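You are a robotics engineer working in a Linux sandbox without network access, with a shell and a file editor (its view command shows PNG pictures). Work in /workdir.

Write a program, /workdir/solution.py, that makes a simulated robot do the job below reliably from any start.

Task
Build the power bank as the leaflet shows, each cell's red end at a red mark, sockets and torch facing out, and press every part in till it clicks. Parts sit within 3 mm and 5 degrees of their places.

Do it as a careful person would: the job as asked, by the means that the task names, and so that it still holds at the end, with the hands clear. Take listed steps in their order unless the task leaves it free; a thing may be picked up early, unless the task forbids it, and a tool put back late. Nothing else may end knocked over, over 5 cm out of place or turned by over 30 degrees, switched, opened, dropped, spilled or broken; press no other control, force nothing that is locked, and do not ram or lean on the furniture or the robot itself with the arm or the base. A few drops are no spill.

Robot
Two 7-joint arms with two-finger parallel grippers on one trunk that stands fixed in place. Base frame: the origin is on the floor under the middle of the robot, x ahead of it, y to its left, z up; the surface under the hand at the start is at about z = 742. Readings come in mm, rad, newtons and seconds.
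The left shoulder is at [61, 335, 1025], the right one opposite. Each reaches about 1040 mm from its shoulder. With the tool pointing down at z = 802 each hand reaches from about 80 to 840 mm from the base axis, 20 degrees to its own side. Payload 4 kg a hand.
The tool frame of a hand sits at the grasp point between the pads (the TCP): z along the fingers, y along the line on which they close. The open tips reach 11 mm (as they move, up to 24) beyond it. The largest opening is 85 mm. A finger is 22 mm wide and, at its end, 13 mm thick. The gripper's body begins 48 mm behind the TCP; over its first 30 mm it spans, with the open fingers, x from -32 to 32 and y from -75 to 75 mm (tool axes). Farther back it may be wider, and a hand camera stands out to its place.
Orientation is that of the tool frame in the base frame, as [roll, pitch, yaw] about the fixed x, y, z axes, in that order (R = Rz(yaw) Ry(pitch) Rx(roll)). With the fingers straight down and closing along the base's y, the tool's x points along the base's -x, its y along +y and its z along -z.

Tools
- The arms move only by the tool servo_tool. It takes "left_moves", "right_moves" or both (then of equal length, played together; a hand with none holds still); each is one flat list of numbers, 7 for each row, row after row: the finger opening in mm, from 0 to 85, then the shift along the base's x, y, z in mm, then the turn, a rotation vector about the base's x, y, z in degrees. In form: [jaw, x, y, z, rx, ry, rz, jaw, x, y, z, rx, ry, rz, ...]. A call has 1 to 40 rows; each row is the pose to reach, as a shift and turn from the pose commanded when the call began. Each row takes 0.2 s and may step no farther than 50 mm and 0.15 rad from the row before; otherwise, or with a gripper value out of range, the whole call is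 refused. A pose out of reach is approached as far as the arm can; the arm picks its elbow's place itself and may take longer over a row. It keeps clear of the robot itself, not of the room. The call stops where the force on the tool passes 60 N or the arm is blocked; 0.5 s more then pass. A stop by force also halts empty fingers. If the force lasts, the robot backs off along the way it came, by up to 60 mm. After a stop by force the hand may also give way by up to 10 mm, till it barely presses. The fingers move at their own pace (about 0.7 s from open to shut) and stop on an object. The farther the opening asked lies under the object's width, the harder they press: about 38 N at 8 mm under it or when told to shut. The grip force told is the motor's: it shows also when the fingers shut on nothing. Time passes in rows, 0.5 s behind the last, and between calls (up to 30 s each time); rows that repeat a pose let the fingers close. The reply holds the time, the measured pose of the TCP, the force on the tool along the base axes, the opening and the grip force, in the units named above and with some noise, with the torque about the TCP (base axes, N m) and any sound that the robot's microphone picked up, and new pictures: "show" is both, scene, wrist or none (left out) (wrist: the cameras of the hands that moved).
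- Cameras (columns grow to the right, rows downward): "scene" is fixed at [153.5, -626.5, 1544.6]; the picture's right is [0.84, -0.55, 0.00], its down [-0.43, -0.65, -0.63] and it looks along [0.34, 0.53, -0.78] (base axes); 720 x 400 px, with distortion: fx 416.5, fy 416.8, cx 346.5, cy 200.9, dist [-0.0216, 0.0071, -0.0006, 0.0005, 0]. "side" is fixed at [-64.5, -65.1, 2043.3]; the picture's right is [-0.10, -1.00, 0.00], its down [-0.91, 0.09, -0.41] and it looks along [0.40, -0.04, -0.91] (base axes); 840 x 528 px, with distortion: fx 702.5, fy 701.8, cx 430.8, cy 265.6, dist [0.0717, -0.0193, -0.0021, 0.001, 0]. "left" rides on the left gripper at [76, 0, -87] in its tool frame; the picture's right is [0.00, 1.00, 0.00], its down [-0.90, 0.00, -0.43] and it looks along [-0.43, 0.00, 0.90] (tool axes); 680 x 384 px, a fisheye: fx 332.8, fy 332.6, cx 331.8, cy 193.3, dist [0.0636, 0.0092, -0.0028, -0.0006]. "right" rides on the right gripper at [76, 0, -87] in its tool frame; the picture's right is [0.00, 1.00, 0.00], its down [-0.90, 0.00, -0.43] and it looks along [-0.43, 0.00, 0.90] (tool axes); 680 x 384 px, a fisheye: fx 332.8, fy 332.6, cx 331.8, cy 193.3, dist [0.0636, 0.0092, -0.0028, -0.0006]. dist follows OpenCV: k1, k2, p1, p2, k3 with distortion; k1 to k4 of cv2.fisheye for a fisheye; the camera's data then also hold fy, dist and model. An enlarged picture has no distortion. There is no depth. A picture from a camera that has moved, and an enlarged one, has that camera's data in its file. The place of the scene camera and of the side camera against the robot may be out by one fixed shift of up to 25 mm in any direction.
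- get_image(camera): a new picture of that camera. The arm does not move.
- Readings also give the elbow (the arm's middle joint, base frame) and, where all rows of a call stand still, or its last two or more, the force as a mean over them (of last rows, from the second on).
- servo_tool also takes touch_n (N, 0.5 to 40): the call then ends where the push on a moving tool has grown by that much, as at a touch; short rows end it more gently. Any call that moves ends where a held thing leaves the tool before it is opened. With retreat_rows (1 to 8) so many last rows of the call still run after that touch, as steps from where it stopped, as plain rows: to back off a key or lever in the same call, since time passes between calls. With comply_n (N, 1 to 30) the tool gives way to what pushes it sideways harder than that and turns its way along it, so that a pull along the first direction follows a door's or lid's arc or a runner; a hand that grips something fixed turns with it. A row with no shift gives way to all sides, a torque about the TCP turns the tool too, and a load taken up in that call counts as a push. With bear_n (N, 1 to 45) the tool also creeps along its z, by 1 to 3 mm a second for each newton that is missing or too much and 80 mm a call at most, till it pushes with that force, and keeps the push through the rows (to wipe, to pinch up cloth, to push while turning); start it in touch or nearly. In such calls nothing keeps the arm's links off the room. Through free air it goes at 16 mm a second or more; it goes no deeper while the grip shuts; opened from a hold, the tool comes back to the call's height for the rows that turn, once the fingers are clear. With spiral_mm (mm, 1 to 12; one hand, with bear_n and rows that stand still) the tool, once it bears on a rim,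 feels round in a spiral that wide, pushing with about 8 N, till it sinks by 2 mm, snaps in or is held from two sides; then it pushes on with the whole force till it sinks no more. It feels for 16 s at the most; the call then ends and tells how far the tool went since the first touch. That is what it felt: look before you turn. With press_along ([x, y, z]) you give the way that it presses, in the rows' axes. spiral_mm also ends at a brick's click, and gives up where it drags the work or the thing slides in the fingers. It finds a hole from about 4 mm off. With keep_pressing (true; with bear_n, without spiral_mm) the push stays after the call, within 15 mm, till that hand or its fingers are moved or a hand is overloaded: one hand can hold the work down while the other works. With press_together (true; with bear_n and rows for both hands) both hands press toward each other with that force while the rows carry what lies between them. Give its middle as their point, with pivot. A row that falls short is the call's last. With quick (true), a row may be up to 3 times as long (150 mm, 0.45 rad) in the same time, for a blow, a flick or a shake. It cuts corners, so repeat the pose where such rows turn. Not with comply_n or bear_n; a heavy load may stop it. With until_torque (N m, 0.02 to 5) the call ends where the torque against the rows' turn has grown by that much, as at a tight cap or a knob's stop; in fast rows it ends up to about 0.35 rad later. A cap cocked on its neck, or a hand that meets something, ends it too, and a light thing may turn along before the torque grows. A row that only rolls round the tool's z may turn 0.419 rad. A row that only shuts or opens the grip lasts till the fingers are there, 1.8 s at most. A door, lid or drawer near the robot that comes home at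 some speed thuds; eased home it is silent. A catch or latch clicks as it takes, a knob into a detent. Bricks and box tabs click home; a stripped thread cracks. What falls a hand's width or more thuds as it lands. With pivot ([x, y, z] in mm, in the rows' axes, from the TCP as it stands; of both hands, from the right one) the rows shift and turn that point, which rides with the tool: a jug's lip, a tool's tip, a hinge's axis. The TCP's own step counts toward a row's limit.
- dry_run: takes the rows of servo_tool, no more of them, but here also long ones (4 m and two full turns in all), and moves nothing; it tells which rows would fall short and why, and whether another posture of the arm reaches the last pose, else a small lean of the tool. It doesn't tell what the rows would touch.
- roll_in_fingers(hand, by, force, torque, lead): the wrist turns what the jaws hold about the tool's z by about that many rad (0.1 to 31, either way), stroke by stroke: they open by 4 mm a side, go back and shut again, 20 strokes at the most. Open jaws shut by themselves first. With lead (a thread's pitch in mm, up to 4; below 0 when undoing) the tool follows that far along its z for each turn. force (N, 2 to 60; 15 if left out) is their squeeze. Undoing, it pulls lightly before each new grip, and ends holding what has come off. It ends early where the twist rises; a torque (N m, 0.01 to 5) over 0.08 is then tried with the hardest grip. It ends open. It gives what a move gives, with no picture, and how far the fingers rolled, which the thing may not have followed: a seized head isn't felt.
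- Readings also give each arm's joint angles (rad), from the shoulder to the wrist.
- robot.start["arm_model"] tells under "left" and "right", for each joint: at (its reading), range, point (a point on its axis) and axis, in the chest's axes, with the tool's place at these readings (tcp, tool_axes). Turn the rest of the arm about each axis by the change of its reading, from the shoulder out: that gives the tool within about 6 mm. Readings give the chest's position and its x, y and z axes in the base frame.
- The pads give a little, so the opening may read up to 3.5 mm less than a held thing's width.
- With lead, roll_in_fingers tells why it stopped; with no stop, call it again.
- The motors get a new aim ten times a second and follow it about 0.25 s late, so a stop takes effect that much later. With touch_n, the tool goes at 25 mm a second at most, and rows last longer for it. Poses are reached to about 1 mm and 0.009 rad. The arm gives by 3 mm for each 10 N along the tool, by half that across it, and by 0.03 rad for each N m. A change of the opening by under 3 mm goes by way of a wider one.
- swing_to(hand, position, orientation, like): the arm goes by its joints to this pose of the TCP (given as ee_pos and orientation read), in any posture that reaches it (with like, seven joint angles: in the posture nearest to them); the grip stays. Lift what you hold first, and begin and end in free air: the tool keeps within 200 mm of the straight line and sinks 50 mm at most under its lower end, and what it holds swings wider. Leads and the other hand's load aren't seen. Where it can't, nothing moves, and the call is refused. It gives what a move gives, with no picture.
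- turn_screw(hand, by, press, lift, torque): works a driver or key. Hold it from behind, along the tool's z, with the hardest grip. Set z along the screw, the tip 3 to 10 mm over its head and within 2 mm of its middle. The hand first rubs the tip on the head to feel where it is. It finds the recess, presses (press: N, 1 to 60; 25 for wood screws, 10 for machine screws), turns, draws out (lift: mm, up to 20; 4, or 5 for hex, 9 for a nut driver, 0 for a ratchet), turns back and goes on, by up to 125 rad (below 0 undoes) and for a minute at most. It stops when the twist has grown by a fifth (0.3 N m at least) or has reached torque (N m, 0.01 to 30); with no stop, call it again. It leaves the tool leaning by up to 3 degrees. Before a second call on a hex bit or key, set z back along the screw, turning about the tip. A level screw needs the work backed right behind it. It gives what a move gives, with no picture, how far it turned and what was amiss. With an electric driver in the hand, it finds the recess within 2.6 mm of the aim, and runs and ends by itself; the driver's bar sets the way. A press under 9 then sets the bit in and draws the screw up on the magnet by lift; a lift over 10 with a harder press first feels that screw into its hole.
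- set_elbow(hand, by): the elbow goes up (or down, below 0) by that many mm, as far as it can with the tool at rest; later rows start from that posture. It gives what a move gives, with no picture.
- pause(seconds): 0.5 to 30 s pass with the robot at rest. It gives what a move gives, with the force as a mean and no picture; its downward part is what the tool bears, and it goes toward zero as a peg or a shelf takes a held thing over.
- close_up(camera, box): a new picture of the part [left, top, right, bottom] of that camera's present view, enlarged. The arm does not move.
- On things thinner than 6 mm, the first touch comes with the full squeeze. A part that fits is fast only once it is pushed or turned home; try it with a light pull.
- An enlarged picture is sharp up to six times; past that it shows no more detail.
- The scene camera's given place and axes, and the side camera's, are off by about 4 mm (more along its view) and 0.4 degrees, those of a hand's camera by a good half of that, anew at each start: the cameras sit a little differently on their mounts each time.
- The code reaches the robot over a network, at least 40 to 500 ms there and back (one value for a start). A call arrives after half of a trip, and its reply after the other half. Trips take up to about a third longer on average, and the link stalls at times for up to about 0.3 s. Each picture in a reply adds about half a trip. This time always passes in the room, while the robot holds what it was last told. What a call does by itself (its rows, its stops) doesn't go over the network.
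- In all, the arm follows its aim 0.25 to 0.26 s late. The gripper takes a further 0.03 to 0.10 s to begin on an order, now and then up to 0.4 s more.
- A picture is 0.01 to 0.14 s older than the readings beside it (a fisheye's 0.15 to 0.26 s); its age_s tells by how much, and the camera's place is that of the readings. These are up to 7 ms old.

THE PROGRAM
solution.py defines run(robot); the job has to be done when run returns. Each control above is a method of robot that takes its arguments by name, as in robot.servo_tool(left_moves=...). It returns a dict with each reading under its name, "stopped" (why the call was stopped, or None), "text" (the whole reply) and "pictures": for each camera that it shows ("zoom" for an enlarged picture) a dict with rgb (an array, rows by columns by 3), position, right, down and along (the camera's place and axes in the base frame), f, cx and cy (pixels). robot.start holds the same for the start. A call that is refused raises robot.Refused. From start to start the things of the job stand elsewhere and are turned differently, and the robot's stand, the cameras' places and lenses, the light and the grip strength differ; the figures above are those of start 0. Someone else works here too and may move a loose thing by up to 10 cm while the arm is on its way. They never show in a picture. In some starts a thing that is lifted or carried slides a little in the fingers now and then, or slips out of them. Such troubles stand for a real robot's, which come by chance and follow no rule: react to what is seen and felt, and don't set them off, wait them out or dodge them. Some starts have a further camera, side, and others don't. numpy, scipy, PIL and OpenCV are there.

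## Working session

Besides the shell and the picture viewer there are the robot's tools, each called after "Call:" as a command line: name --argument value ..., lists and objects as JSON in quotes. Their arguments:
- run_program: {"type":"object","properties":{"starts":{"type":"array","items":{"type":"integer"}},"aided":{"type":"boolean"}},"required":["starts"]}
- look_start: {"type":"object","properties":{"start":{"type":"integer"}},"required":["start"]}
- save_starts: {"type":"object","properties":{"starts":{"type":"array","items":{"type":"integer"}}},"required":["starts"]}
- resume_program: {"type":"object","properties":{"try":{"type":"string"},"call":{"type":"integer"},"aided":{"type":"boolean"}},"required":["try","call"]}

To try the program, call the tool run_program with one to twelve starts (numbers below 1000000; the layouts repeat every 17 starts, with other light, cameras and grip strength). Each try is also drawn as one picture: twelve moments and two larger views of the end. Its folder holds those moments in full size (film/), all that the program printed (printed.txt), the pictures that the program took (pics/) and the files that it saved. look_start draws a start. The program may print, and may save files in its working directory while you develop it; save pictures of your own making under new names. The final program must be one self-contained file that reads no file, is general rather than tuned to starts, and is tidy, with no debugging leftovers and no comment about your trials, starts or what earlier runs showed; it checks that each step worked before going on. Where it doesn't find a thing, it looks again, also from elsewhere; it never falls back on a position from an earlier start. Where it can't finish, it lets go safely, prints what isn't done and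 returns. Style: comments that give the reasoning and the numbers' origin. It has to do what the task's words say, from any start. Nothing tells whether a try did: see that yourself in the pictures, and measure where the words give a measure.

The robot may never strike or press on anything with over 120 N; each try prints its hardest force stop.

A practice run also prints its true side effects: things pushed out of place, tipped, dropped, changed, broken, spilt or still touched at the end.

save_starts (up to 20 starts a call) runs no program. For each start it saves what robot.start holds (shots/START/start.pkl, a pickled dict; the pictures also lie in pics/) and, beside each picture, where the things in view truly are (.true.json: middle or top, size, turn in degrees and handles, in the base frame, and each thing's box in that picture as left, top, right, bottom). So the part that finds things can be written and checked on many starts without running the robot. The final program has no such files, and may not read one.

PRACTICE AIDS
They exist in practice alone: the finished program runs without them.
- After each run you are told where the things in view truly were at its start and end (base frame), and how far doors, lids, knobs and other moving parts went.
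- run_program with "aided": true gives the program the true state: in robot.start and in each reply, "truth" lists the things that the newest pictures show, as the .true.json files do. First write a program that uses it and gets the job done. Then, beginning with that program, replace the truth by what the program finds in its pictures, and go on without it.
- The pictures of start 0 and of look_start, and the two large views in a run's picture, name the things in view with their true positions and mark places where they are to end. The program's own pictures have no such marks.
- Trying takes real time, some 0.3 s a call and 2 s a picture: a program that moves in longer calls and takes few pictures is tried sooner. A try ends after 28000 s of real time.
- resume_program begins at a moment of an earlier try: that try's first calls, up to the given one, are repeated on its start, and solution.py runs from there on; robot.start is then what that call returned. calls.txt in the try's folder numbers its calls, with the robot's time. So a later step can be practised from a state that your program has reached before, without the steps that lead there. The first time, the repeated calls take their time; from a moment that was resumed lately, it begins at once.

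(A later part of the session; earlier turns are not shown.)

```bash
cd /workdir && ls && ls runs | tail -15 && cat runs/027_start200/trace.txt | head -60 && wc -l src/*
```

```text
__pycache__
dev
pics
runs
shots
solution.py
src
start0
tmp
026_start192
026_start193
026_start194
027_start195
027_start196
027_start197
027_start198
027_start199
027_start200
027_start201
027_start202
027_start203
027_start204
027_start205
027_start206
[4 27] find_stack
[10 36]    fit bottom shell m0.71 e0.73 [321.37 -35.25 743.07] y9.7 t0.0 d [-0.35  1.41  1.07] [ 0.01 -0.01 -2.3 ] pic [10]
[10 36]    fit bottom shell m0.14 e0.53 [320.22 -35.23 742.13] y-170.3 t0.0 d [ 1.47 -1.67  0.13] [-0.01  0.03 -2.31] pic [10]
[10 36]    fit bottom shell m0.32 e0.50 [296.77 -39.52 743.26] y-170.3 t0.0 d [ 0.09 -2.35  1.26] [-0.  -0.  -2.3] pic [10]
[12 45]    feel 2 touch tool-goal [-0.17 -0.35 14.1 ] z 782.2 F [-0.4 -0.4  0.2]
[13 46] level 741.1
[16 51]    fit bottom shell m0.99 e1.00 [322.57 -36.69 741.1 ] y9.7 t0.0 d [ 0. -0. -0.] [ 0.  0. -0.] pic [16]
[16 51] mount right [ 75.8    0.1  -84.99] [322.56 -36.68 741.1 ] y9.7 t0.0
[19 55]    fit bottom shell m0.95 e0.95 [324.49 -34.58 741.1 ] y9.7 t0.0 d [-0.  0.  0.] [-0.  0.  0.] pic [19]
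[19 55] mount right [ 76.01  -3.05 -84.96] [324.49 -34.58 741.1 ] y9.7 t0.0
[22 61]    fit bottom shell m0.81 e0.84 [324.74 -34.71 741.1 ] y9.8 t0.1 d [ 0.  0. -0.] [-0.  0.  0.] pic [22]
[22 61] mount right [ 76.46  -3.7  -85.01] [324.74 -34.71 741.1 ] y9.8 t0.1
[24 67]    tidy 1 [ 19.  30. -40. 118.  28.  42. -28.] [ 33.  25. -20. 118.  14.  39. -13.] [ 256. -268. 1391.]
[26 68]    fit bottom shell m0.97 e1.00 [324.48 -34.61 741.1 ] y9.8 t0.1 d [-0. -0.  0.] [ 0. -0.  0.] pic [26]
[26 68] mount right [ 76.38  -3.14 -84.73] [324.48 -34.61 741.1 ] y9.8 t0.1
[29 74]    tidy 2 [ 17.  34. -33. 107.  25.  46.  36.] [ 28.  31. -17. 107.  12.  43.  47.] [ 282. -267. 1374.]
[31 75]    fit bottom shell m0.99 e1.00 [324.47 -34.69 741.1 ] y9.7 t0.1 d [-0.  0. -0.] [-0. -0.  0.] pic [31]
[31 75] mount right [ 76.21  -2.97 -84.84] [324.47 -34.69 741.1 ] y9.7 t0.1
[33 82]    tidy 1 [ 12.  30. -37. 116.  27.  43. 103.] [ 38.  24.  -2. 117.   1.  38. 128.] [ 265. -290. 1393.]
[35 83]    fit bottom shell m0.98 e0.99 [324.49 -34.66 741.1 ] y9.8 t0.1 d [ 0. -0.  0.] [ 0. -0.  0.] pic [35]
[35 83] mount right [ 76.31  -2.81 -84.78] [324.49 -34.66 741.1 ] y9.8 t0.1
[38 88]    fit bottom shell m0.98 e1.00 [324.44 -34.61 741.1 ] y9.8 t0.1 d [-0.  0. -0.] [-0.  0.  0.] pic [38]
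[38 88] mount right [ 76.91  -2.9  -84.64] [324.44 -34.61 741.1 ] y9.8 t0.1
[41 103]    tidy 1 [ 73.  37.  63.  85. -33.  78. -97.] [  56.   29.   31.   84.  -15.   71. -113.] [ 145.  -84. 1357.]
[45 106]    fit grey deck m0.95 e0.99 [444.24 -17.26 741.49] y-88.7 t0.2 d [0.23 0.23 0.39] [-0.11 -0.14 -0.68] pic [45]
[45 106]    fit grey deck m0.16 e0.60 [444.28 -17.33 741.96] y91.3 t0.5 d [-0.29 -0.27  0.86] [ 0.13  0.5  -0.72] pic [45]
[45 106]    fit grey deck m0.31 e0.36 [443.68   9.01 742.73] y91.3 t0.1 d [ 0.84 -0.59  1.63] [ 0.11 -0.02 -0.69] pic [45]
[47 109]    fit white deck m0.92 e0.93 [594.3   11.76 739.63] y-91.1 t0.1 d [-0.82  0.28 -1.47] [0.   0.08 0.86] pic [47]
[47 109]    fit white deck m0.30 e0.66 [594.37  11.8  739.55] y88.9 t0.1 d [ 0.86 -0.34 -1.55] [ 0.01 -0.08  0.95] pic [47]
[49 110]    fit board m0.03 e0.05 [383.87 158.41 740.98] y-171.1 t0.0 d [ 2.38  3.87 -0.12] [ -0.03  -0.04 -21.09] pic [49]
[49 110]    fit board m0.03 e0.05 [385.3  157.32 740.93] y12.3 t0.1 d [-1.69 -5.53 -0.17] [  0.03   0.06 -17.69] pic [49]
[51 112]    fit cell m0.84 e0.89 [513.27  98.01 740.88] y156.1 t0.0 d [ 0.54 -5.18 -0.22] [ 0.01 -0.01 -3.95] pic [51]
[51 112]    fit cell m0.00 e0.00 [514.9  102.33 734.53] y-23.6 t1.4 d [-0.48  9.8  -6.57] [-0.06  1.39 -3.59] pic [51]
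[53 113]    fit cell m0.84 e0.86 [383.94 155.37 745.06] y95.2 t0.4 d [-3.59  0.06  3.96] [-0.    0.39  5.21] pic [53]
[53 113]    fit cell m0.00 e0.00 [383.77 156.72 744.62] y-84.9 t0.4 d [ 2.24 -0.23  3.52] [-0.01  0.45  5.07] pic [53]
[55 115]    fit cell m0.91 e0.98 [500.   215.96 746.38] y-16.1 t0.2 d [-0.4   9.21  5.28] [  0.09   0.2  -26.1 ] pic [55]
[55 115]    fit cell m0.01 e0.04 [505.01 210.1  742.24] y-148.9 t1.3 d [-3.51 -2.58  1.14] [-0.74  1.09 21.06] pic [55]
[57 116]    fit socket block m0.32 e0.34 [ 233.13 -102.28  741.28] y86.1 t0.1 d [-0.79  8.87  0.18] [-0.06  0.    6.12] pic [57]
[57 116]    fit socket block m0.00 e0.00 [243.51 -93.01 741.1 ] y-94.1 t0.0 d [-10.14  -0.26   0.  ] [-0.    0.02  5.92] pic [57]
[59 118]    fit socket block m0.07 e0.12 [252.61 -18.63 740.89] y-90.7 t0.0 d [ 0.06  8.76 -0.21] [-0.03 -0.    9.3 ] pic [59]
[59 118]    fit socket block m0.00 e0.00 [245.12 -14.84 741.08] y89.1 t0.0 d [ 2.36 -0.72 -0.02] [ 0.   -0.03  9.09] pic [59]
[61 119]    fit torch m0.15 e0.56 [ 315.71 -140.05  740.54] y-124.3 t0.2 d [-0.71 -0.75 -0.56] [-0.07 -0.24 -4.3 ] pic [61]
[61 119]    fit torch m0.96 e0.98 [ 317.67 -137.72  740.76] y55.4 t0.0 d [ 3.71  0.22 -0.34] [ 0.04 -0.03 -4.55] pic [61]
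[61 119]   scan - [] + [('grey deck', '[444.24 -17.26 741.49] y-88.7 t0.2'), ('white deck', '[594.3   11.76 739.63] y-91.1 t0.1'), ('cell', '[513.27  98.01 740.88] y156.1 t0.0'), ('cell', '[383.95 155.37 745.06] y95.2 t0.4'), ('cell', '[500.   215.95 746.38] y-16.1 t0.2'), ('torch', '[ 317.67 -137.72  740.76] y55.4 t0.0')]
[66 125]    fit top shell m0.94 e0.97 [ 540.71 -163.29  741.03] y-172.0 t0.4 d [ 1.18 -0.88 -0.07] [ 0.08 -0.44 -0.02] pic [66]
[66 125]    fit top shell m0.65 e0.76 [ 540.44 -163.37  741.22] y7.9 t0.1 d [-1.46  0.84  0.12] [-0.03  0.1  -0.11] pic [66]
[68 126]    fit board m0.93 e1.00 [ 481.97 -245.09  740.59] y178.0 t0.3 d [ 2.03  1.09 -0.51] [-0.26  0.16 -2.01] pic [68]
[68 126]    fit board m0.38 e0.47 [ 482.02 -245.11  740.76] y-2.1 t0.0 d [-1.98 -1.11 -0.34] [-0.   -0.01 -2.05] pic [68]
[70 128]    fit socket block m0.27 e0.29 [ 233.24 -172.19  741.26] y70.9 t0.0 d [-0.81  5.03  0.16] [ 0.   -0.   10.92] pic [70]
[70 128]    fit socket block m0.02 e0.09 [ 232.58 -171.57  741.31] y-96.2 t0.0 d [ 0.61 -5.91  0.21] [-0.01  0.02 23.75] pic [70]
[72 129]    fit socket block m0.05 e0.06 [ 255.09 -186.23  741.11] y-179.7 t0.0 d [1.63 4.01 0.01] [ 0.02  0.   -9.71] pic [72]
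[72 129]    fit socket block m0.03 e0.17 [ 251.74 -189.58  741.17] y0.3 t0.0 d [-5.51 -6.73  0.07] [-0.02 -0.01 -9.66] pic [72]
[74 131]    fit button m0.96 e1.00 [ 398.42 -249.03  741.37] y-60.0 t0.1 d [-1.63 -0.88  0.27] [ 0.07 -0.02  0.  ] pic [74]
[74 131]    fit button m0.96 e1.00 [ 398.42 -249.03  741.37] y120.0 t0.1 d [1.63 0.88 0.27] [-0.07  0.02  0.  ] pic [74]
[74 131]   scan - [] + [('top shell', '[ 540.71 -163.29  741.03] y-172.0 t0.4'), ('board', '[ 481.97 -245.09  740.59] y178.0 t0.3'), ('button', '[ 398.42 -249.03  741.37] y-0.0 t0.1')]
[79 136]    fit display m0.74 e0.74 [ 383.22 -372.69  740.35] y136.3 t0.5 d [ 1.44 -0.5  -0.75] [-0.53  0.04 -3.69] pic [79]
[79 136]    fit display m0.09 e0.60 [ 383.41 -372.6   740.7 ] y-43.5 t0.3 d [-1.35  0.69 -0.4 ] [ 0.28 -0.08 -3.55] pic [79]
[81 137]    fit socket block m0.95 e0.97 [ 371.01 -318.94  740.85] y-137.4 t0.1 d [-0.18 -1.44 -0.25] [-0.11 -0.04 -7.4 ] pic [81]
[81 137]    fit socket block m0.12 e0.62 [ 370.84 -318.95  740.5 ] y42.7 t0.2 d [ 0.06  1.56 -0.6 ] [ 0.08  0.14 -7.33] pic [81]
[81 137]   scan - [] + [('display', '[ 383.22 -372.69  740.35] y136.3 t0.5'), ('socket block', '[ 371.01 -318.94  740.85] y-137.4 t0.1')]
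   79 src/10_geo.py
  161 src/20_shapes.py
  221 src/30_picture.py
   83 src/40_search.py
  249 src/50_arm.py
  298 src/60_table.py
   76 src/70_grasps.py
  485 src/80_job.py
 1652 total
```

```bash
cd /workdir && cat src/50_arm.py
```

```text
# ---------------------------------------------------------------- arms
UPPER_ARM, FOREARM, HAND = 421, 314, 310  # link lengths, as in robot.start['arm_model']
PARKING = {'left': 360, 'right': -450}  # y; a wall stands left of the table


class Trouble(Exception):
    """A step went wrong; it is taken up again from a fresh look."""


class Failure(Exception):
    """The job cannot be finished."""


def backed(T, distance):
    """The tool pose drawn back along the fingers."""
    return T @ pose((0, 0, -distance))


class Arm:
    """One arm with its gripper and its hand camera."""

    def __init__(self, robot, side):
        self.robot, self.side, self.reply = robot, side, robot.start
        self.sign = 1 if side == 'right' else -1
        self.shoulder = np.add(robot.start['arm_model'][side]['point'][1], robot.start['chest position'])
        self.aim = self.tool  # the commanded pose, from which rows count
        self.jaw, self.width = 85, 0  # the opening asked for; that of the load
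        self.load = None  # what the fingers hold: (kind, its pose in the tool frame)
        self.snaps = self.pops = 0  # how often a part was heard to click in, and to spring out
        self.lens, self.gain = robot.start['pictures'][side], 1.0
        axes = Rotation.from_matrix(np.transpose([self.lens[key] for key in ('right', 'down', 'along')]))
        self.stated = inverse(self.tool) @ pose(self.lens['position'], axes.as_rotvec(degrees=True))
        self.mount = self.stated  # the camera's pose in the tool frame

    def read(self, name):
        return np.array(self.reply[f'{self.side}_{name}'])

    @property
    def tool(self):
        return pose(self.read('ee_pos'), Rotation.from_euler('xyz', self.read('orientation')).as_rotvec(degrees=True))

    @property
    def joints(self):
        return np.degrees(self.read('joint angles'))

    def turn_to(self, T):
        """The angle between the commanded pose and that one."""
        return norm(turn_of(T @ inverse(self.aim)))

    def call(self, control, **arguments):
        try:
            self.reply = getattr(self.robot, control)(**arguments)
        except self.robot.Refused as refusal:
            raise Trouble(f'{control} was refused: {refusal}') from refusal
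        heard = str(self.reply.get('heard'))
        self.snaps += heard.count('snap')
        self.pops += heard.count('pop')

    # The wrist's roll counts from the line from shoulder to wrist. Its joint
    # is in the middle at 180 degrees and ends near 5 and 355.

    def wrist(self, T):
        return apply(T, (0, 0, -HAND)) - self.shoulder

    def bearing(self, T):
        return np.degrees(np.arctan2(*self.wrist(T)[1::-1]))

    def unfold(self, T):
        """A tool pose as x, y, z, lean about x and y, and roll."""
        axis = np.cross((0, 0, -1), T[:3, 2])
        lean = unit(axis) * np.degrees(np.arcsin(norm(axis)))
        return np.r_[T[:3, 3], lean[:2], (yaw_of(pose(turn=-lean) @ T @ DOWN) - self.bearing(T)) % 360]

    def fold(self, numbers):
        T = pose(numbers[:3], (*numbers[3:5], 0)) @ DOWN
        return T @ pose(turn=(0, 0, -self.bearing(T) - numbers[5]))

    def cramped(self, T):
        """By about how many mm the wrist is too near the shoulder: the elbow's
        range ends at 243 mm, and an upright upper arm is a singular posture."""
        wrist = self.wrist(T)
        span = norm(wrist)
        opposite = np.clip((UPPER_ARM ** 2 + span ** 2 - FOREARM ** 2) / (2 * UPPER_ARM * span), -1, 1)
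        slope = np.degrees(np.arcsin(wrist[2] / span) + np.arccos(opposite))
        return max(0, 256 - span, 4 * (slope - 80))

    def strain(self, T):
        """0 for a pose that the arm takes with ease; it grows toward the limits."""
        stretched = max(0, norm(self.wrist(T)) - (UPPER_ARM + FOREARM - 20))
        rolled = max(0, abs(self.unfold(T)[5] - 180) - 145)
        other = PARKING['left' if self.side == 'right' else 'right']
        across = max(0, self.sign * (T[1, 3] - other) + 190)
        return self.cramped(T) + stretched + rolled ** 2 / 40 + across

    def plumb(self, T):
        """The pose with its fingers straight down."""
        return self.fold(self.unfold(T) * (1, 1, 1, 0, 0, 1))

    def eased(self, T, centre):
        """The pose leaned about a point, just enough for the wrist to be comfortable."""
        outward = np.cross((0, 0, 1), unit(self.wrist(T) * (1, 1, 0)))
        poses = [turned(centre, outward * lean) @ T for lean in range(-18, 19, 3)]
        return min(poses, key=lambda P: self.strain(P) + 0.1 * norm(turn_of(P @ inverse(T))))

    def play(self, poses, **options):
        """Runs through the poses, one to a row. False if the robot stopped on the way."""
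        for first in range(0, len(poses), 40):
            chunk = poses[first:first + 40]
            rows = [[self.jaw, *(T - self.aim)[:3, 3], *turn_of(T @ inverse(self.aim))] for T in chunk]
            self.call('servo_tool', **{f'{self.side}_moves': np.ravel(rows).tolist()}, **options)
            self.aim = self.tool if self.reply['stopped'] else chunk[-1]
            if self.load and (self.read('opening') < self.width - 4 or 'left the tool' in str(self.reply['stopped'])):
                self.load = None
                raise Trouble('the part slipped out of the fingers')
            if self.reply['stopped']:
                return False
        return True

    def go(self, *goals, intrusion=lambda T: 0, too_low=lambda T: 0):
        """Moves through free air from goal to goal and comes to rest. Between them it
        gives way to its own shoulder, to what stands at the back and to what is below."""
        here = self.unfold(self.aim)
        joint = self.sign * self.joints[6] + 180
        here[5] = joint + wrap(here[5] - joint)
        poses = []
        for goal in goals:
            there = self.unfold(goal)
            if abs(wrap(there[5] - here[5])) < 12:  # not a full turn for a small correction
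                there[5] = here[5] + wrap(there[5] - here[5])
            allowed = {f: max(0, f(self.fold(here)), f(goal)) for f in (self.cramped, intrusion, too_low)}

            def between(t):
                numbers = here + (there - here) * t
                for f in (intrusion, self.cramped, self.cramped, self.cramped, too_low):
                    T = self.fold(numbers)
                    way = (-1, 0, 0) if f is intrusion else (0, 0, 1) if f is too_low else self.wrist(T) * (1, 1, 0)
                    numbers[:3] += unit(np.array(way)) * max(0, f(T) - allowed[f])
                return self.fold(numbers)

            # The robot allows 50 mm and 8.6 degrees a row. A load goes slowly, so that it
            # does not fly or roll far if it is lost. The speed swells and fades like a sine.
            pace = 10 if self.load else 40
            shares = np.linspace(0, 1, int(abs(there - here).max() / 3) + 2)
            line = [between(t) for t in shares]
            rows = np.cumsum([0] + [max(norm((b - a)[:3, 3]) / pace, norm(turn_of(b @ inverse(a))) / 7.5)
                                    for a, b in zip(line, line[1:])])
            phases = np.linspace(0, np.pi, int(rows[-1] * np.pi / 2) + 3)[1:-1]
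            poses += [between(t) for t in np.interp(rows[-1] * (1 - np.cos(phases)) / 2, rows, shares)] + [goal]
            here = there
        if not self.play(poses + poses[-1:] * 2):
            raise Trouble(f'the {self.side} arm was stopped on its way')
        if norm((self.tool - self.aim)[:3, 3]) > 10 or self.turn_to(self.tool) > 3:
            self.aim = self.tool
            raise Trouble(f'the {self.side} arm did not reach its goal')

    def feel(self, goal, force, pace):
        """Creeps to the goal by pace mm a row. True if the push grew by that force first."""
        shift, turn = (goal - self.aim)[:3, 3], turn_of(goal @ inverse(self.aim))
        count = int(max(norm(shift) / pace, norm(turn))) + 1
        start = pose(turn=turn_of(self.aim))
        return not self.play([pose(self.aim[:3, 3] + shift * t, turn * t) @ start
                              for t in np.arange(1, count + 1) / count], touch_n=force)

    def settle(self, goal, within):
        """Every move ends about half a millimetre off, each time anew. So the
        move is repeated till the hand happens to be near enough."""
        if self.turn_to(goal) > 3 or norm((goal - self.aim)[:3, 3]) > 10:
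            self.go(goal)
        for _ in range(12):
            miss = (self.tool - goal)[:3, 3]
            if norm(miss * (1, 1, 0.5)) < within:
                return
            self.aim = pose(0.3 * (self.tool - self.aim)[:3, 3]) @ self.aim
            self.play([raised(goal, 0.6), goal, goal])

    def grip(self, jaw):
        self.jaw = jaw
        self.play([self.aim] * 2)

    def tidy(self):
        """Brings the elbow back to the top, where the roll has its full range."""
        for _ in range(3):
            sideways = np.cross((0, 0, 1), unit(self.wrist(self.aim) * (1, 1, 0)))
            if abs((self.read('elbow') - self.shoulder) @ sideways) > 70:
                self.call('set_elbow', hand=self.side, by=100)

    def park(self):
        """Waits high at its own side of the table."""
        goal = flat(460, PARKING[self.side], 980, 90 * self.sign) @ DOWN
        if norm((self.aim - goal)[:3, 3]) > 20:
            self.go(raised(self.aim, max(0, 880 - self.aim[2, 3])), goal)

    def wake(self):
        """Takes the elbow-up posture from which all later moves are planned."""
        if min(self.joints[[1, 5]]) < 0:
            goal = flat(520, -335 * self.sign, 1000, 90 * self.sign) @ DOWN
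            like = np.radians([0, 25, 0, 85, 0, 70, -90])
            self.call('swing_to', hand=self.side, position=goal[:3, 3].tolist(), like=like.tolist(),
                      orientation=Rotation.from_matrix(goal[:3, :3]).as_euler('xyz').tolist())
            self.aim = self.tool
        self.park()
        self.tidy()

    def look(self, points=None, margin=8):
        """The whole view, or a close-up of the points with a margin in mm."""
        for _ in range(4):  # the arm creeps on for a moment after a move
            before = self.tool
            self.call('pause', seconds=0.5)
            if norm(apply(self.tool, (0, 0, 80)) - apply(before, (0, 0, 80))) < 0.2:
                break
        # The tool's reading and the mount give a steadier place than the picture tells.
        place = self.tool @ self.mount
        if points is None:
            data = self.robot.get_image(camera=self.side)['pictures'][self.side]
        else:
            pixels, size = Picture(self.lens, place, [], 1).project(points), np.array(self.lens['rgb'].shape[1::-1])
            low, high = np.clip(pixels.min(0), 0, size), np.clip(pixels.max(0), 0, size)
            half = np.maximum((high - low) / 2 + margin * self.lens['f'] / norm(points.mean(0) - place[:3, 3]), 50)
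            box = np.r_[np.maximum((low + high) / 2 - half, 0), np.minimum((low + high) / 2 + half, size)]
            data = self.robot.close_up(camera=self.side, box=box.astype(int).tolist())['pictures']['zoom']
        bodies = [(gripper(self.read('opening')), self.tool)]
        if self.load:
            bodies.append((SHAPES[self.load[0]], self.tool @ self.load[1]))
        picture = Picture(data, place, bodies, self.gain)
        self.gain = picture.gain
        return picture

    def calibrate(self, solids, T, views):
        """Fits the camera's mount to (tool pose, picture) views of one shape that
        lies level, and gives the shape's pose. The spread holds the mount near the
        stated one, to twice the stated error, and the shape at its felt height."""
        mount = self.mount
        spread = np.array([5, 5, 5, 0.3, 0.3, 0.3, 30, 30, 0.02, 0.05, 0.05, 10])
        for reach in (9, 4, 1.5, 1.2):
            rows = []
            for tool, picture in views:
                picture.place = tool @ mount
                points, across, found, clear = picture.edges(solids, T, reach)
                levers = np.hstack([-lever(points, across, picture.place), lever(points, across, T)])
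                rows.append((levers, found, clear))
            off = inverse(self.stated) @ mount
            step = solve(*map(np.concatenate, zip(*rows)), np.r_[off[:3, 3], turn_of(off), np.zeros(6)], spread, reach)
            mount, T = mount @ pose(step[:3], step[3:6]), T @ pose(step[6:9], step[9:])
        if fit(solids, T, [views[-1][1]], spread=[0.01] * 6, reaches=[1.2])[1] < 0.6:
            raise Trouble('the views of the bottom shell disagree')
        self.mount = mount
        return T
```

```bash
cd /workdir && sed -n 60,140p runs/027_start200/trace.txt; cat runs/027_start200/printed.txt | tail -20
```

```text
[81 137]   scan - [] + [('display', '[ 383.22 -372.69  740.35] y136.3 t0.5'), ('socket block', '[ 371.01 -318.94  740.85] y-137.4 t0.1')]
[84 141]   scan - [] + []
[88 157]    tidy 1 [ 26.  33. -39.  96.  24.  60.  72.] [ 41.  28. -15.  97.   9.  56.  85.] [ 268.  236. 1380.]
[90 158]    fit bottom shell m0.56 e0.57 [323.39 -31.74 741.1 ] y10.0 t0.1 d [ 0. -0. -0.] [ 0.  0. -0.] pic [90]
[90 158] TROUBLE in calibrate the views of the bottom shell disagree
[90 158] find_stack
[93 172]    tidy 1 [  63.   31.   44.   85.  -22.   73. -107.] [  48.   27.   19.   84.   -9.   70. -118.] [ 166.  138. 1386.]
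[98 176]    fit bottom shell m0.29 e0.34 [ 520.15 -150.83  758.36] y-172.0 t0.0 d [ -4.98 -13.08  16.36] [ 0.03  0.   -4.01] pic [98]
[98 176]    fit bottom shell m0.04 e0.12 [ 517.43 -151.4   758.14] y8.0 t0.0 d [ 2.2  13.08 16.14] [-0.04 -0.   -4.01] pic [98]
[98 176]    fit bottom shell m0.52 e0.70 [ 545.16 -147.29  758.41] y8.0 t0.0 d [ 4.98 11.34 16.41] [-0.03  0.01 -4.04] pic [98]
[101 192]    feel 2 touch tool-goal [ 0.24 -0.31 13.5 ] z 781.6 F [-0.6  0.1 -0.2]
[102 194] level 740.5
[106 200]    fit bottom shell m0.11 e0.20 [ 536.21 -146.22  740.5 ] y8.5 t0.0 d [ 0. -0.  0.] [ 0. -0. -0.] pic [106]
[106 200] TROUBLE in calibrate the views of the bottom shell disagree
[106 200] find_stack
[112 214]    fit bottom shell m0.29 e0.34 [ 520.07 -150.87  758.11] y-172.1 t0.0 d [ -5.69 -11.2   16.11] [ 0.03  0.   -0.05] pic [112]
[112 214]    fit bottom shell m0.02 e0.08 [ 514.3  -151.78  757.98] y7.9 t0.0 d [-0.16 11.1  15.98] [-0.04 -0.   -0.06] pic [112]
[112 214]    fit bottom shell m0.52 e0.70 [ 545.11 -147.38  758.11] y7.9 t0.0 d [ 5.76 11.16 16.11] [-0.03  0.01 -0.07] pic [112]
[115 230]    feel 2 touch tool-goal [ 0.29  0.28 13.5 ] z 781.6 F [-0.2 -0.5  1.3]
[116 232] level 740.5
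[119 237]    fit bottom shell m0.10 e0.19 [ 536.26 -146.41  740.5 ] y8.6 t0.0 d [ 0. -0.  0.] [ 0. -0. -0.] pic [119]
[119 237] TROUBLE in calibrate the views of the bottom shell disagree
[119 237] find_stack
[125 251]    fit bottom shell m0.29 e0.34 [ 520.15 -150.61  758.26] y-172.0 t0.0 d [ -5.83 -11.67  16.26] [ 0.03  0.   -0.03] pic [125]
[125 251]    fit bottom shell m0.02 e0.08 [ 516.58 -151.23  758.11] y8.0 t0.0 d [ 2.21 11.55 16.11] [-0.04 -0.   -0.04] pic [125]
[125 251]    fit bottom shell m0.52 e0.70 [ 545.17 -147.12  758.24] y7.9 t0.0 d [ 5.9  11.64 16.24] [-0.03  0.01 -0.06] pic [125]
[128 267]    feel 2 touch tool-goal [ 0.13 -0.48 13.3 ] z 781.4 F [0.7 1.1 1.1]
[129 269] level 740.3
[132 274]    fit bottom shell m0.10 e0.19 [ 536.15 -146.4   740.3 ] y8.6 t0.0 d [0. 0. 0.] [-0. -0. -0.] pic [132]
[132 274] TROUBLE in calibrate the views of the bottom shell disagree
[132 274] find_stack
[138 289]    fit bottom shell m0.29 e0.34 [ 519.83 -150.88  757.7 ] y-172.0 t0.0 d [ -5.42 -11.    15.7 ] [ 0.03  0.   -0.02] pic [138]
[138 289]    fit bottom shell m0.04 e0.12 [ 517.29 -151.34  757.57] y8.0 t0.0 d [ 2.83 10.9  15.57] [-0.04 -0.   -0.02] pic [138]
[138 289]    fit bottom shell m0.52 e0.70 [ 544.85 -147.35  757.72] y8.0 t0.0 d [ 5.48 11.01 15.72] [-0.03  0.01 -0.04] pic [138]
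[141 305]    feel 2 touch tool-goal [-0.35  0.45 13.3 ] z 781.4 F [-0.2  0.7  1. ]
[142 306] level 740.3
[145 311]    fit bottom shell m0.10 e0.19 [ 536.54 -146.28  740.3 ] y8.6 t0.0 d [-0. -0. -0.] [ 0. -0. -0.] pic [145]
[145 311] TROUBLE in calibrate the views of the bottom shell disagree
[147 324] real 384 cpu 22
Again, as the views of the bottom shell disagree
Again, as the views of the bottom shell disagree
Again, as the views of the bottom shell disagree
Again, as the views of the bottom shell disagree
Again, as the views of the bottom shell disagree
Stopped, as the left camera could not be calibrated. Not put in: cell, cell, cell, cell, grey deck, cell, cell, cell, cell, white deck, board, socket block, torch, display, top shell, button
```

```bash
cd /workdir && cat src/60_table.py src/70_grasps.py
```

```text
# ---------------------------------------------------------------- the table
# The leaflet's steps: each part with its seat in the bottom shell's frame.
BAYS = [(x, y) for x in (-35.5, 35.5) for y in (-11, 11)]
STEPS = ([('cell', (x, y, 2.7)) for x, y in BAYS] + [('grey deck', (0, 0, 12))]
         + [('cell', (x, y, 24.8)) for x, y in BAYS]
         + [('white deck', (0, 0, 34)), ('board', (0, 0, 48)), ('socket block', (-59, 0, 48)),
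            ('torch', (60, 0, 48)), ('display', (18, 0, 53)), ('top shell', (0, 0, 48)),
            ('button', (-30, 0, 64))])
DECKS = ('grey deck', 'white deck', 'top shell')
# Large parts come first in a search: the white deck bears pictures of small ones.
KINDS = sorted(dict(STEPS), key=lambda kind: -np.prod(bounds(SHAPES[kind])[1][:2]))
LEVEL = 742.0  # about the mat's top, as the task states it
STACK = np.array([74, 26])  # half the power bank's length and width
CROSS_WALL = 17  # height of the wall across the bottom shell's middle
CLUTTER = 28  # height of the highest loose part, the grey deck
MATCH = 0.42  # a part in its place matches by about 0.9, one that is 10 mm off by under 0.4


class Thing:
    """A loose part."""

    def __init__(self, kind, T):
        self.kind, self.pose = kind, T
        self.tried = []  # the grasps that did not work on it

    @property
    def body(self):
        return SHAPES[self.kind], self.pose

    @property
    def surface(self):
        return apply(self.pose, surface_of(self.kind))

    def near(self, other):
        """Whether it may be in the way of fingers at the other."""
        return norm(self.surface[::7, None] - other.surface[::7], axis=-1).min() < 25


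@functools.cache
def surface_of(kind):
    points, colours = top_view(SHAPES[kind], 1.5)
    return points[colours != 'none']


def upright(kind, T, up=(0, 0, 1), ahead=(1, 0, 0)):
    """Of the poses in which a round part looks the same, the one with its z
    nearest to up (a cell) or its x nearest to ahead (the button)."""
    if kind == 'cell':
        y, z = np.dot(up, T[:3, 1:3])
        return T @ turned((0, 0, bounds(SHAPES[kind])[1][2] / 2), (np.degrees(np.arctan2(-y, z)), 0, 0))
    if kind == 'button':
        x, y = np.dot(ahead, T[:3, :2])
        return T @ flat(0, 0, 0, np.degrees(np.arctan2(y, x)))
    return T


def freedom(kind, askew):
    """How far a lying part may be from a guess: flat on the table (a cell also
    on the tray's ribs), or askew on other things."""
    if askew:
        return 8, 8, 8, 0.01 if kind == 'cell' else 10, 10, 12
    return (6, 6, 4, 0.01, 5, 10) if kind == 'cell' else (6, 6, 1.2, 0.7, 0.7, 10)


class Table:
    """What is known of the table: its height, the mat, the loose parts and the
    power bank as far as it is built."""

    def __init__(self):
        self.level = LEVEL
        self.x, self.y = np.meshgrid(np.arange(150, 800, 4.0), np.arange(-600, 600, 4.0))
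        self.mat = np.zeros(self.x.shape, bool)
        self.back = self.left = 800.0  # x of the mat's far edge, y of its left one
        self.loose = []
        self.built, self.todo = [], list(STEPS)
        self.stack, self.base = SHAPES['bottom shell'], None  # the power bank's shape and pose

    def of_kind(self, kind):
        return [thing for thing in self.loose if thing.kind == kind]

    def missing(self, kind):
        return sum(k == kind for k, _ in self.todo) > len(self.of_kind(kind))

    def add_to_stack(self, kind, seat):
        """Notes that a part is in. Under a deck only the outer walls still show."""
        part = [(colour, low + seat, high + seat, rod) for colour, low, high, rod in SHAPES[kind]]
        self.stack = part + [(colour, low, high, rod) for colour, low, high, rod in self.stack
                             if kind not in DECKS or max(high[1], -low[1]) > 25 or high[2] > seat[2] + 12]
        self.todo.remove((kind, seat))
        self.built.append((kind, seat))

    def sits(self, kind, T, seat, within):
        """Whether a part at that pose lies on the seat, the right way round."""
        off = inverse(self.base @ pose(seat)) @ upright(kind, T, ahead=self.base[:3, 0])
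        return norm(off[:3, 3] * (1, 1, 0.5)) < within and abs(yaw_of(off)) < 1.5 * within

    # ------------------------------------------------------------ room

    @property
    def height(self):
        return bounds(self.stack)[1][2]

    def beside(self, points):
        """How far the points are from the power bank, seen from above."""
        return norm(np.maximum(abs(apply(inverse(self.base), points)[..., :2]) - STACK, 0), axis=-1)

    def obstacles(self, but=None):
        """Points on the tops of all things but one, and on the power bank's walls."""
        points, colours = top_view(self.stack, 3)
        tops = points[colours != 'none']
        walls = tops[(abs(tops[:, :2]) > STACK - 4).any(1)]
        return np.vstack([apply(self.base, np.vstack([tops, *(walls * (1, 1, k / 6) for k in range(1, 6))]))]
                         + [thing.surface for thing in self.loose if thing is not but])

    @property
    def apron(self):
        """How far from the power bank the way up to its top begins."""
        return 11 + 0.4 * max(0, self.height - CLUTTER)

    def skyline(self, points):
        """The height above which those points are clear of everything."""
        if self.base is None:
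            return self.level + CLUTTER
        return self.level + np.interp(self.beside(points), (10, self.apron), (max(self.height, CLUTTER), CLUTTER))

    def intrusion(self, T):
        """By how many mm the hand may reach into the leaflet, which stands
        just behind the mat and leans back by 30 degrees."""
        hand = apply(T, [(x, side * y, z) for side in (-1, 1) for x, y, z in
                         ((102, 25, -80), (32, 75, -48), (-32, 75, -48), (12, 40, 20), (-12, 40, 20))])
        return max(0, (hand[:, 0] - self.back - 0.55 * (hand[:, 2] - self.level)).max())

    def taken(self):
        """A map of where the known things are."""
        taken = self.beside(np.dstack([self.x, self.y, 0 * self.x])) == 0
        taken[self.index(self.obstacles())] = True
        return taken

    def index(self, points):
        """Where the points are on the maps."""
        return tuple(np.clip(np.rint((points[..., i] - grid[0, 0]) / 4).astype(int), 0, grid.shape[1 - i] - 1)
                     for i, grid in ((1, self.y), (0, self.x)))

    def risk(self, kind):
        """A map of how bad it is to lose that part there: 0 over the flat mat, 1 over
        an edge, where it would tumble or roll off, and more by the table's front edge."""
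        # The mat's map has holes where parts were; of these, only the ribbed tray of the cells stays.
        free = cv2.morphologyEx(self.mat.astype(np.uint8), cv2.MORPH_CLOSE, np.ones((17, 17))) & ~self.taken()
        room = 4 * cv2.distanceTransform(free.astype(np.uint8), cv2.DIST_L2, 3)
        brink = np.maximum(0, self.x[self.mat].min() + 80 - self.x) / 50
        return np.exp(-(room / (bounds(SHAPES[kind])[1][0] + 10)) ** 2) + brink ** 2

    def detours(self, kind, start, goal):
        """(cost, point) of the best places to pass on the way from start to goal.
        A millimetre over other things costs as much as eight over the free mat."""
        risk, shares = self.risk(kind), np.linspace(0, 1, 40)[:, None, None]
        points = np.dstack([self.x, self.y])[::5, ::5].reshape(-1, 2)
        cost = sum(norm(points - end, axis=1) * (1 + 7 * risk[self.index(end + shares * (points - end))].mean(0))
                   for end in (start, goal))
        return [(cost[i], points[i]) for i in np.argsort(cost)[:60]]

    def crowding(self, kind, yaw):
        """A map of how little room on the free mat that part would have, with the fingers beside it."""
        taken = ~self.mat | self.taken() | (self.beside(np.dstack([self.x, self.y, 0 * self.x])) < 20)
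        u, v = np.meshgrid(*[np.arange(-112, 113, 4)] * 2)
        outside = abs(apply(flat(0, 0, 0, -yaw), np.dstack([u, v, 0 * u]))) - bounds(SHAPES[kind])[1]
        outside = outside[..., :2].max(-1)
        return cv2.filter2D(taken.astype(np.float32), -1, (outside < 24) + 5.0 * (outside < 6))

    def free_spots(self, kind, T):
        """(cost, pose) of places near that pose where a part can be laid down."""
        spots = []
        for turn in range(-60, 61, 30):
            yaw = yaw_of(T) + turn
            cost = np.hypot(self.x - T[0, 3], self.y - T[1, 3]) + abs(turn) / 2 + 10 * self.crowding(kind, yaw)
            cost, x, y = (a[::4, ::4].ravel() for a in (cost, self.x, self.y))
            spots += [(cost[i], flat(x[i], y[i], self.level, yaw)) for i in np.argsort(cost)[:20]]
        return spots

    # ------------------------------------------------------------ seeing

    def bodies(self, near, but=None):
        """The known things within 150 mm of a pose."""
        known = [(self.stack, self.base)] + [thing.body for thing in self.loose if thing is not but]
        return [(solids, T) for solids, T in known if norm((T - near)[:2, 3]) < 150]

    def may_lean(self, kind, T, but):
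        """Whether a part at that pose touches something that could tilt it."""
        if kind == 'cell':  # the ribs of the cells' tray are on no map
            return True
        points = apply(T, surface_of(kind))[::7, None, :2]
        return norm(points - self.obstacles(but)[::3, :2], axis=-1).min() < 5

    def fit_part(self, kind, guesses, picture, askew, but=None, fitter=fit):
        """Fits a lying part to a picture, first as it is guessed and, if that
        is poor and it may be askew, from tilted guesses. Gives pose and match."""
        solids = SHAPES[kind]
        T, match = best(fitter(solids, guess, [picture], freedom(kind, False)) for guess in guesses)
        # A tilt also explains away one unclear edge, so it needs a reason.
        if askew and (match < MATCH or match < 0.75 and self.may_lean(kind, T, but)):
            tilts = [(0, 0, 0), (0, 18, 0), (0, -18, 0)] + [(18, 0, 0), (-18, 0, 0)] * (kind != 'cell')
            other = best(fitter(solids, guess @ turned(surface_of(kind).mean(0), tilt), [picture], freedom(kind, True),
                                around=self.bodies(guess, but)) for guess in guesses for tilt in tilts)
            if other[1] > match + 0.1:
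                T, match = other
        return self.resting(kind, T, picture.eye), match

    def resting(self, kind, T, eye):
        """The pose moved along the line of sight, if need be, out of the
        table, whose bare top is 2 mm under the mat's."""
        T = upright(kind, T)
        sight = eye - T[:3, 3]
        return pose(sight / sight[2] * max(0, self.level - 2.5 - T[2, 3])) @ T

    def measure(self, thing, picture, earlier=None):
        """Fits a thing's pose to a picture; an earlier one from elsewhere gives
        its height. A thing that is not there any more is forgotten."""
        fitter = fit_edges if earlier else fit  # from close by, its top mirrors the hand
        T, match = self.fit_part(thing.kind, [thing.pose], picture, askew=True, but=thing, fitter=fitter)
        if match < MATCH:
            self.loose.remove(thing)
            raise Trouble(f'the {thing.kind} is not where it was')
        if earlier:
            askew = T[2, 3] > self.level + 3 or tilt_of(T) > 4
            T = fit(SHAPES[thing.kind], T, [picture, earlier], freedom(thing.kind, askew), NEAR,
                    around=self.bodies(T, but=thing) if askew else ())[0]
        thing.pose = self.resting(thing.kind, T, picture.eye)

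    def measure_stack(self, arm, guesses, spread):
        """Fits the power bank's pose to a close-up. False if it is near none of the guesses."""
        picture = arm.look(np.vstack([apply(guess, corners(self.stack)) for guess in guesses]), margin=12)
        T, match = best(fit(self.stack, guess, [picture], spread) for guess in guesses)
        if match > MATCH:
            self.base = flat(*T[:2, 3], self.level, yaw_of(T))
        return match > MATCH

    def track_stack(self, arm):
        return self.measure_stack(arm, [self.base], (6, 6, 0.3, 0.05, 0.05, 5))

    def survey(self, arm):
        """The hand camera's whole view, and the area of the table that it shows well."""
        picture = arm.look()
        mat = (seen_from_above(picture, 'mat', self.x, self.y, self.level)[0] > 0.5).astype(np.uint8)
        self.mat |= cv2.morphologyEx(mat, cv2.MORPH_OPEN, np.ones((9, 9))) > 0  # not the leaflet's red prints
        if self.mat.any():
            self.back, self.left = self.x[self.mat].max(), self.y[self.mat].max()
        x, y, half = picture.eye - (0, 0, self.level)
        return picture, (max(x - half, 170), max(y - half, -560), min(x + half, self.back + 70), min(y + half, 560))

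    def spot_stack(self, arm, depth=1):
        """Looks for the power bank in all that the hand camera sees. depth: how unsure the level is."""
        picture, area = self.survey(arm)
        return any(self.measure_stack(arm, lookalikes(self.stack, guess), (6, 6, depth, 0.1, 0.1, 10))
                   for _, guess in candidates(self.stack, picture, self.level, area, least=0.3)[:3]
                   if picture.shows(self.stack, guess))

    def novelty(self, picture, kind, T):
        """0..1: how much better a part there explains the picture than the known things alone."""
        others = [thing.pose for thing in self.of_kind(kind)]
        others += [self.base @ pose(seat) for other, seat in self.built if other == kind]
        if any(norm((other - T)[:3, 3]) < 9 for other in others):
            return 0
        known, points = self.bodies(T), apply(T, surface_of(kind))
        return picture.agreement([(SHAPES[kind], T)] + known, points) - picture.agreement(known, points)

    def add_parts(self, arm, kind, picture, area, askew):
        """Adds missing parts of a kind from a survey picture; each is tested on a close-up."""
        solids, misses = SHAPES[kind], 0
        heights = np.arange(0, max(self.height, CLUTTER), 10) if askew else [0]
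        guesses = [(score * max(self.novelty(picture, kind, T), 0) ** 0.5, T) for height in heights
                   for score, T in candidates(solids, picture, self.level + height, area, 0.25 if askew else 0.5)
                   if picture.shows(solids, T)]
        for score, guess in sorted(guesses, key=lambda guess: -guess[0]):
            if not self.missing(kind) or misses == 2 + 2 * askew:
                break
            if self.novelty(picture, kind, guess) > 0.15:
                alike = lookalikes(solids, guess)
                close = arm.look(np.vstack([apply(T, corners(solids)) for T in alike]), margin=14)
                T, match = self.fit_part(kind, alike, close, askew)
                if match > MATCH and self.novelty(close, kind, T) > 0.15:
                    self.loose.append(Thing(kind, T))
                else:
                    misses += 1

    def scan(self, arm, fallen=None):
        """Brings the list of loose parts up to date with what the hand camera
        sees. A part of the fallen kind is also looked for on top of other things."""
        picture, area = self.survey(arm)
        for thing in list(self.loose):
            if ((area[:2] < thing.pose[:2, 3]).all() and (thing.pose[:2, 3] < area[2:]).all()
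                    and picture.shows(*thing.body, around=[(self.stack, self.base)])
                    and picture.likeness(*thing.body) < 0.25):
                self.loose.remove(thing)
        for kind in KINDS:
            if self.missing(kind):
                self.add_parts(arm, kind, picture, area, askew=kind == fallen)


# ---------------------------------------------------------------- handling
# at:     x of the spot where it is gripped and pressed; the board's is its coil.
# half:   half the size of what is gripped, along x and y.
# tips:   how high the fingertips come on its side. They pass a cell's equator
#         and stay above the white deck's 3 mm brackets.
# top:    height of the spot on which shut fingers press it home.
# turn:   0 if the fingers close along the part's y, 90 if along its x.
# forces: tried one after the other till it clicks, in N. They rise slowly for
#         the parts at the ends, where about 11 N lever the decks out again.
Handling = collections.namedtuple('Handling', 'at half tips top turn forces')
HANDLING = {
    'cell': Handling(0, (32.5, 9.15), 5, 18.3, 0, (9, 15, 19, 24)),
    'grey deck': Handling(0, (74, 25.5), 8, 27, 0, (9, 15, 22)),
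    'white deck': Handling(0, (73.5, 25.4), 4, 14, 0, (9, 15, 22)),
    'board': Handling(-16, (7.8, 7.8), 3.5, 11, 0, (7, 11, 16)),
    'socket block': Handling(0, (8.9, 14.9), 4.5, 11, 90, (4, 5, 6.5, 9)),
    'torch': Handling(0, (8, 11.9), 4.5, 12, 90, (4, 5, 6.5, 9)),
    'display': Handling(0, (15.9, 10.4), 3, 10, 0, (4, 7, 11)),
    'top shell': Handling(-10, (74, 25.5), 5, 16, 0, (9, 15, 22)),
    'button': Handling(0, (7.25, 7.25), 2.5, 8, 0, (11, 16, 22)),
}

# How a part is gripped. turn: of the closing line, from the part's y. shift: along
# the pads. gap: to each open finger. lean: about the closing line. roll: about a
# cell's axis. skew: a turn of the open hand, which the part follows as it closes.
# interim: it only gets the part out of a tight spot; it is put down and gripped anew.
Grasp = collections.namedtuple('Grasp', 'effort turn shift gap lean roll skew interim')


@functools.cache
def grasps_of(kind):
    """All ways to grip a part, the plainest first."""
    how, grasps = HANDLING[kind], []
    for turn in range(0, 360, 30 if kind == 'button' else 180 if kind in DECKS else 90):
        length = how.half[1 if turn % 180 else 0]
        shifts = np.linspace(-1, 1, 7 if length > 30 else 5) * min(0.75 * length, 36)
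        rolls = (0, -8, 8, -15, 15) if kind == 'cell' and not turn % 180 else (0,)
        skews = (0, -15, 15, -30, 30) if kind in ('board', 'socket block', 'torch', 'display') else (0,)
        for shift, gap, lean, roll, skew in itertools.product(
                shifts, (6, 3), (0, -5, 5, -10, 10, -16, 16, -25, 25, -35, 35), rolls, skews):
            interim = (turn % 180 != how.turn and kind != 'button') or abs(lean) > 16 or abs(shift) > 0.5 * length
            effort = (6 * abs(shift) / length + 0.4 * (6 - gap) + 0.3 * np.hypot(lean, roll)
                      + 0.6 * abs(skew) + 15 * interim)
            grasps.append(Grasp(effort, turn, shift, gap, lean, roll, skew, interim))
    return sorted(grasps)


def width_of(kind, turn):
    """The part's extent along a closing line."""
    across = abs(np.sin(np.radians(turn))), abs(np.cos(np.radians(turn)))
    return 2 * (HANDLING[kind].half[0] if kind == 'button' else np.dot(across, HANDLING[kind].half))


def opening_for(kind, grasp):
    return min(width_of(kind, grasp.turn + grasp.skew) + 2 * grasp.gap, 85)


def holding(kind, grasp):
    """The tool's pose in the part's frame."""
    how = HANDLING[kind]
    tips = how.tips + 9 * abs(np.sin(np.radians(grasp.lean)))  # a leaning pad dips a corner
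    hold = flat(how.at, 0, tips, grasp.turn + grasp.skew) @ DOWN @ pose((grasp.shift, 0, 0), (0, grasp.lean, 0))
    return turned((0, 0, how.top / 2), (grasp.roll, 0, 0)) @ backed(hold, fingertip(width_of(kind, grasp.turn)))


def overlap(tool, opening, points):
    """How deep the points reach into the room that the hand needs on its way
    in, with 2 mm to spare: for pads, three links, body and camera."""
    x, y, z = apply(inverse(tool), points).T
    tip, jaw = fingertip(opening - 8), opening / 2
    return 2 + max(np.minimum(np.minimum(long - abs(x - middle), wide - abs(y)), end - z).max(initial=-2)
                   for middle, long, wide, end in ((0, 11, jaw + 13, tip), (0, 15, jaw + 19, tip - 14),
                                                   (0, 20, jaw + 27, tip - 34), (0, 20, 70, -36),
                                                   (0, 32, 75, -48), (67, 35, 25, -72)))
```

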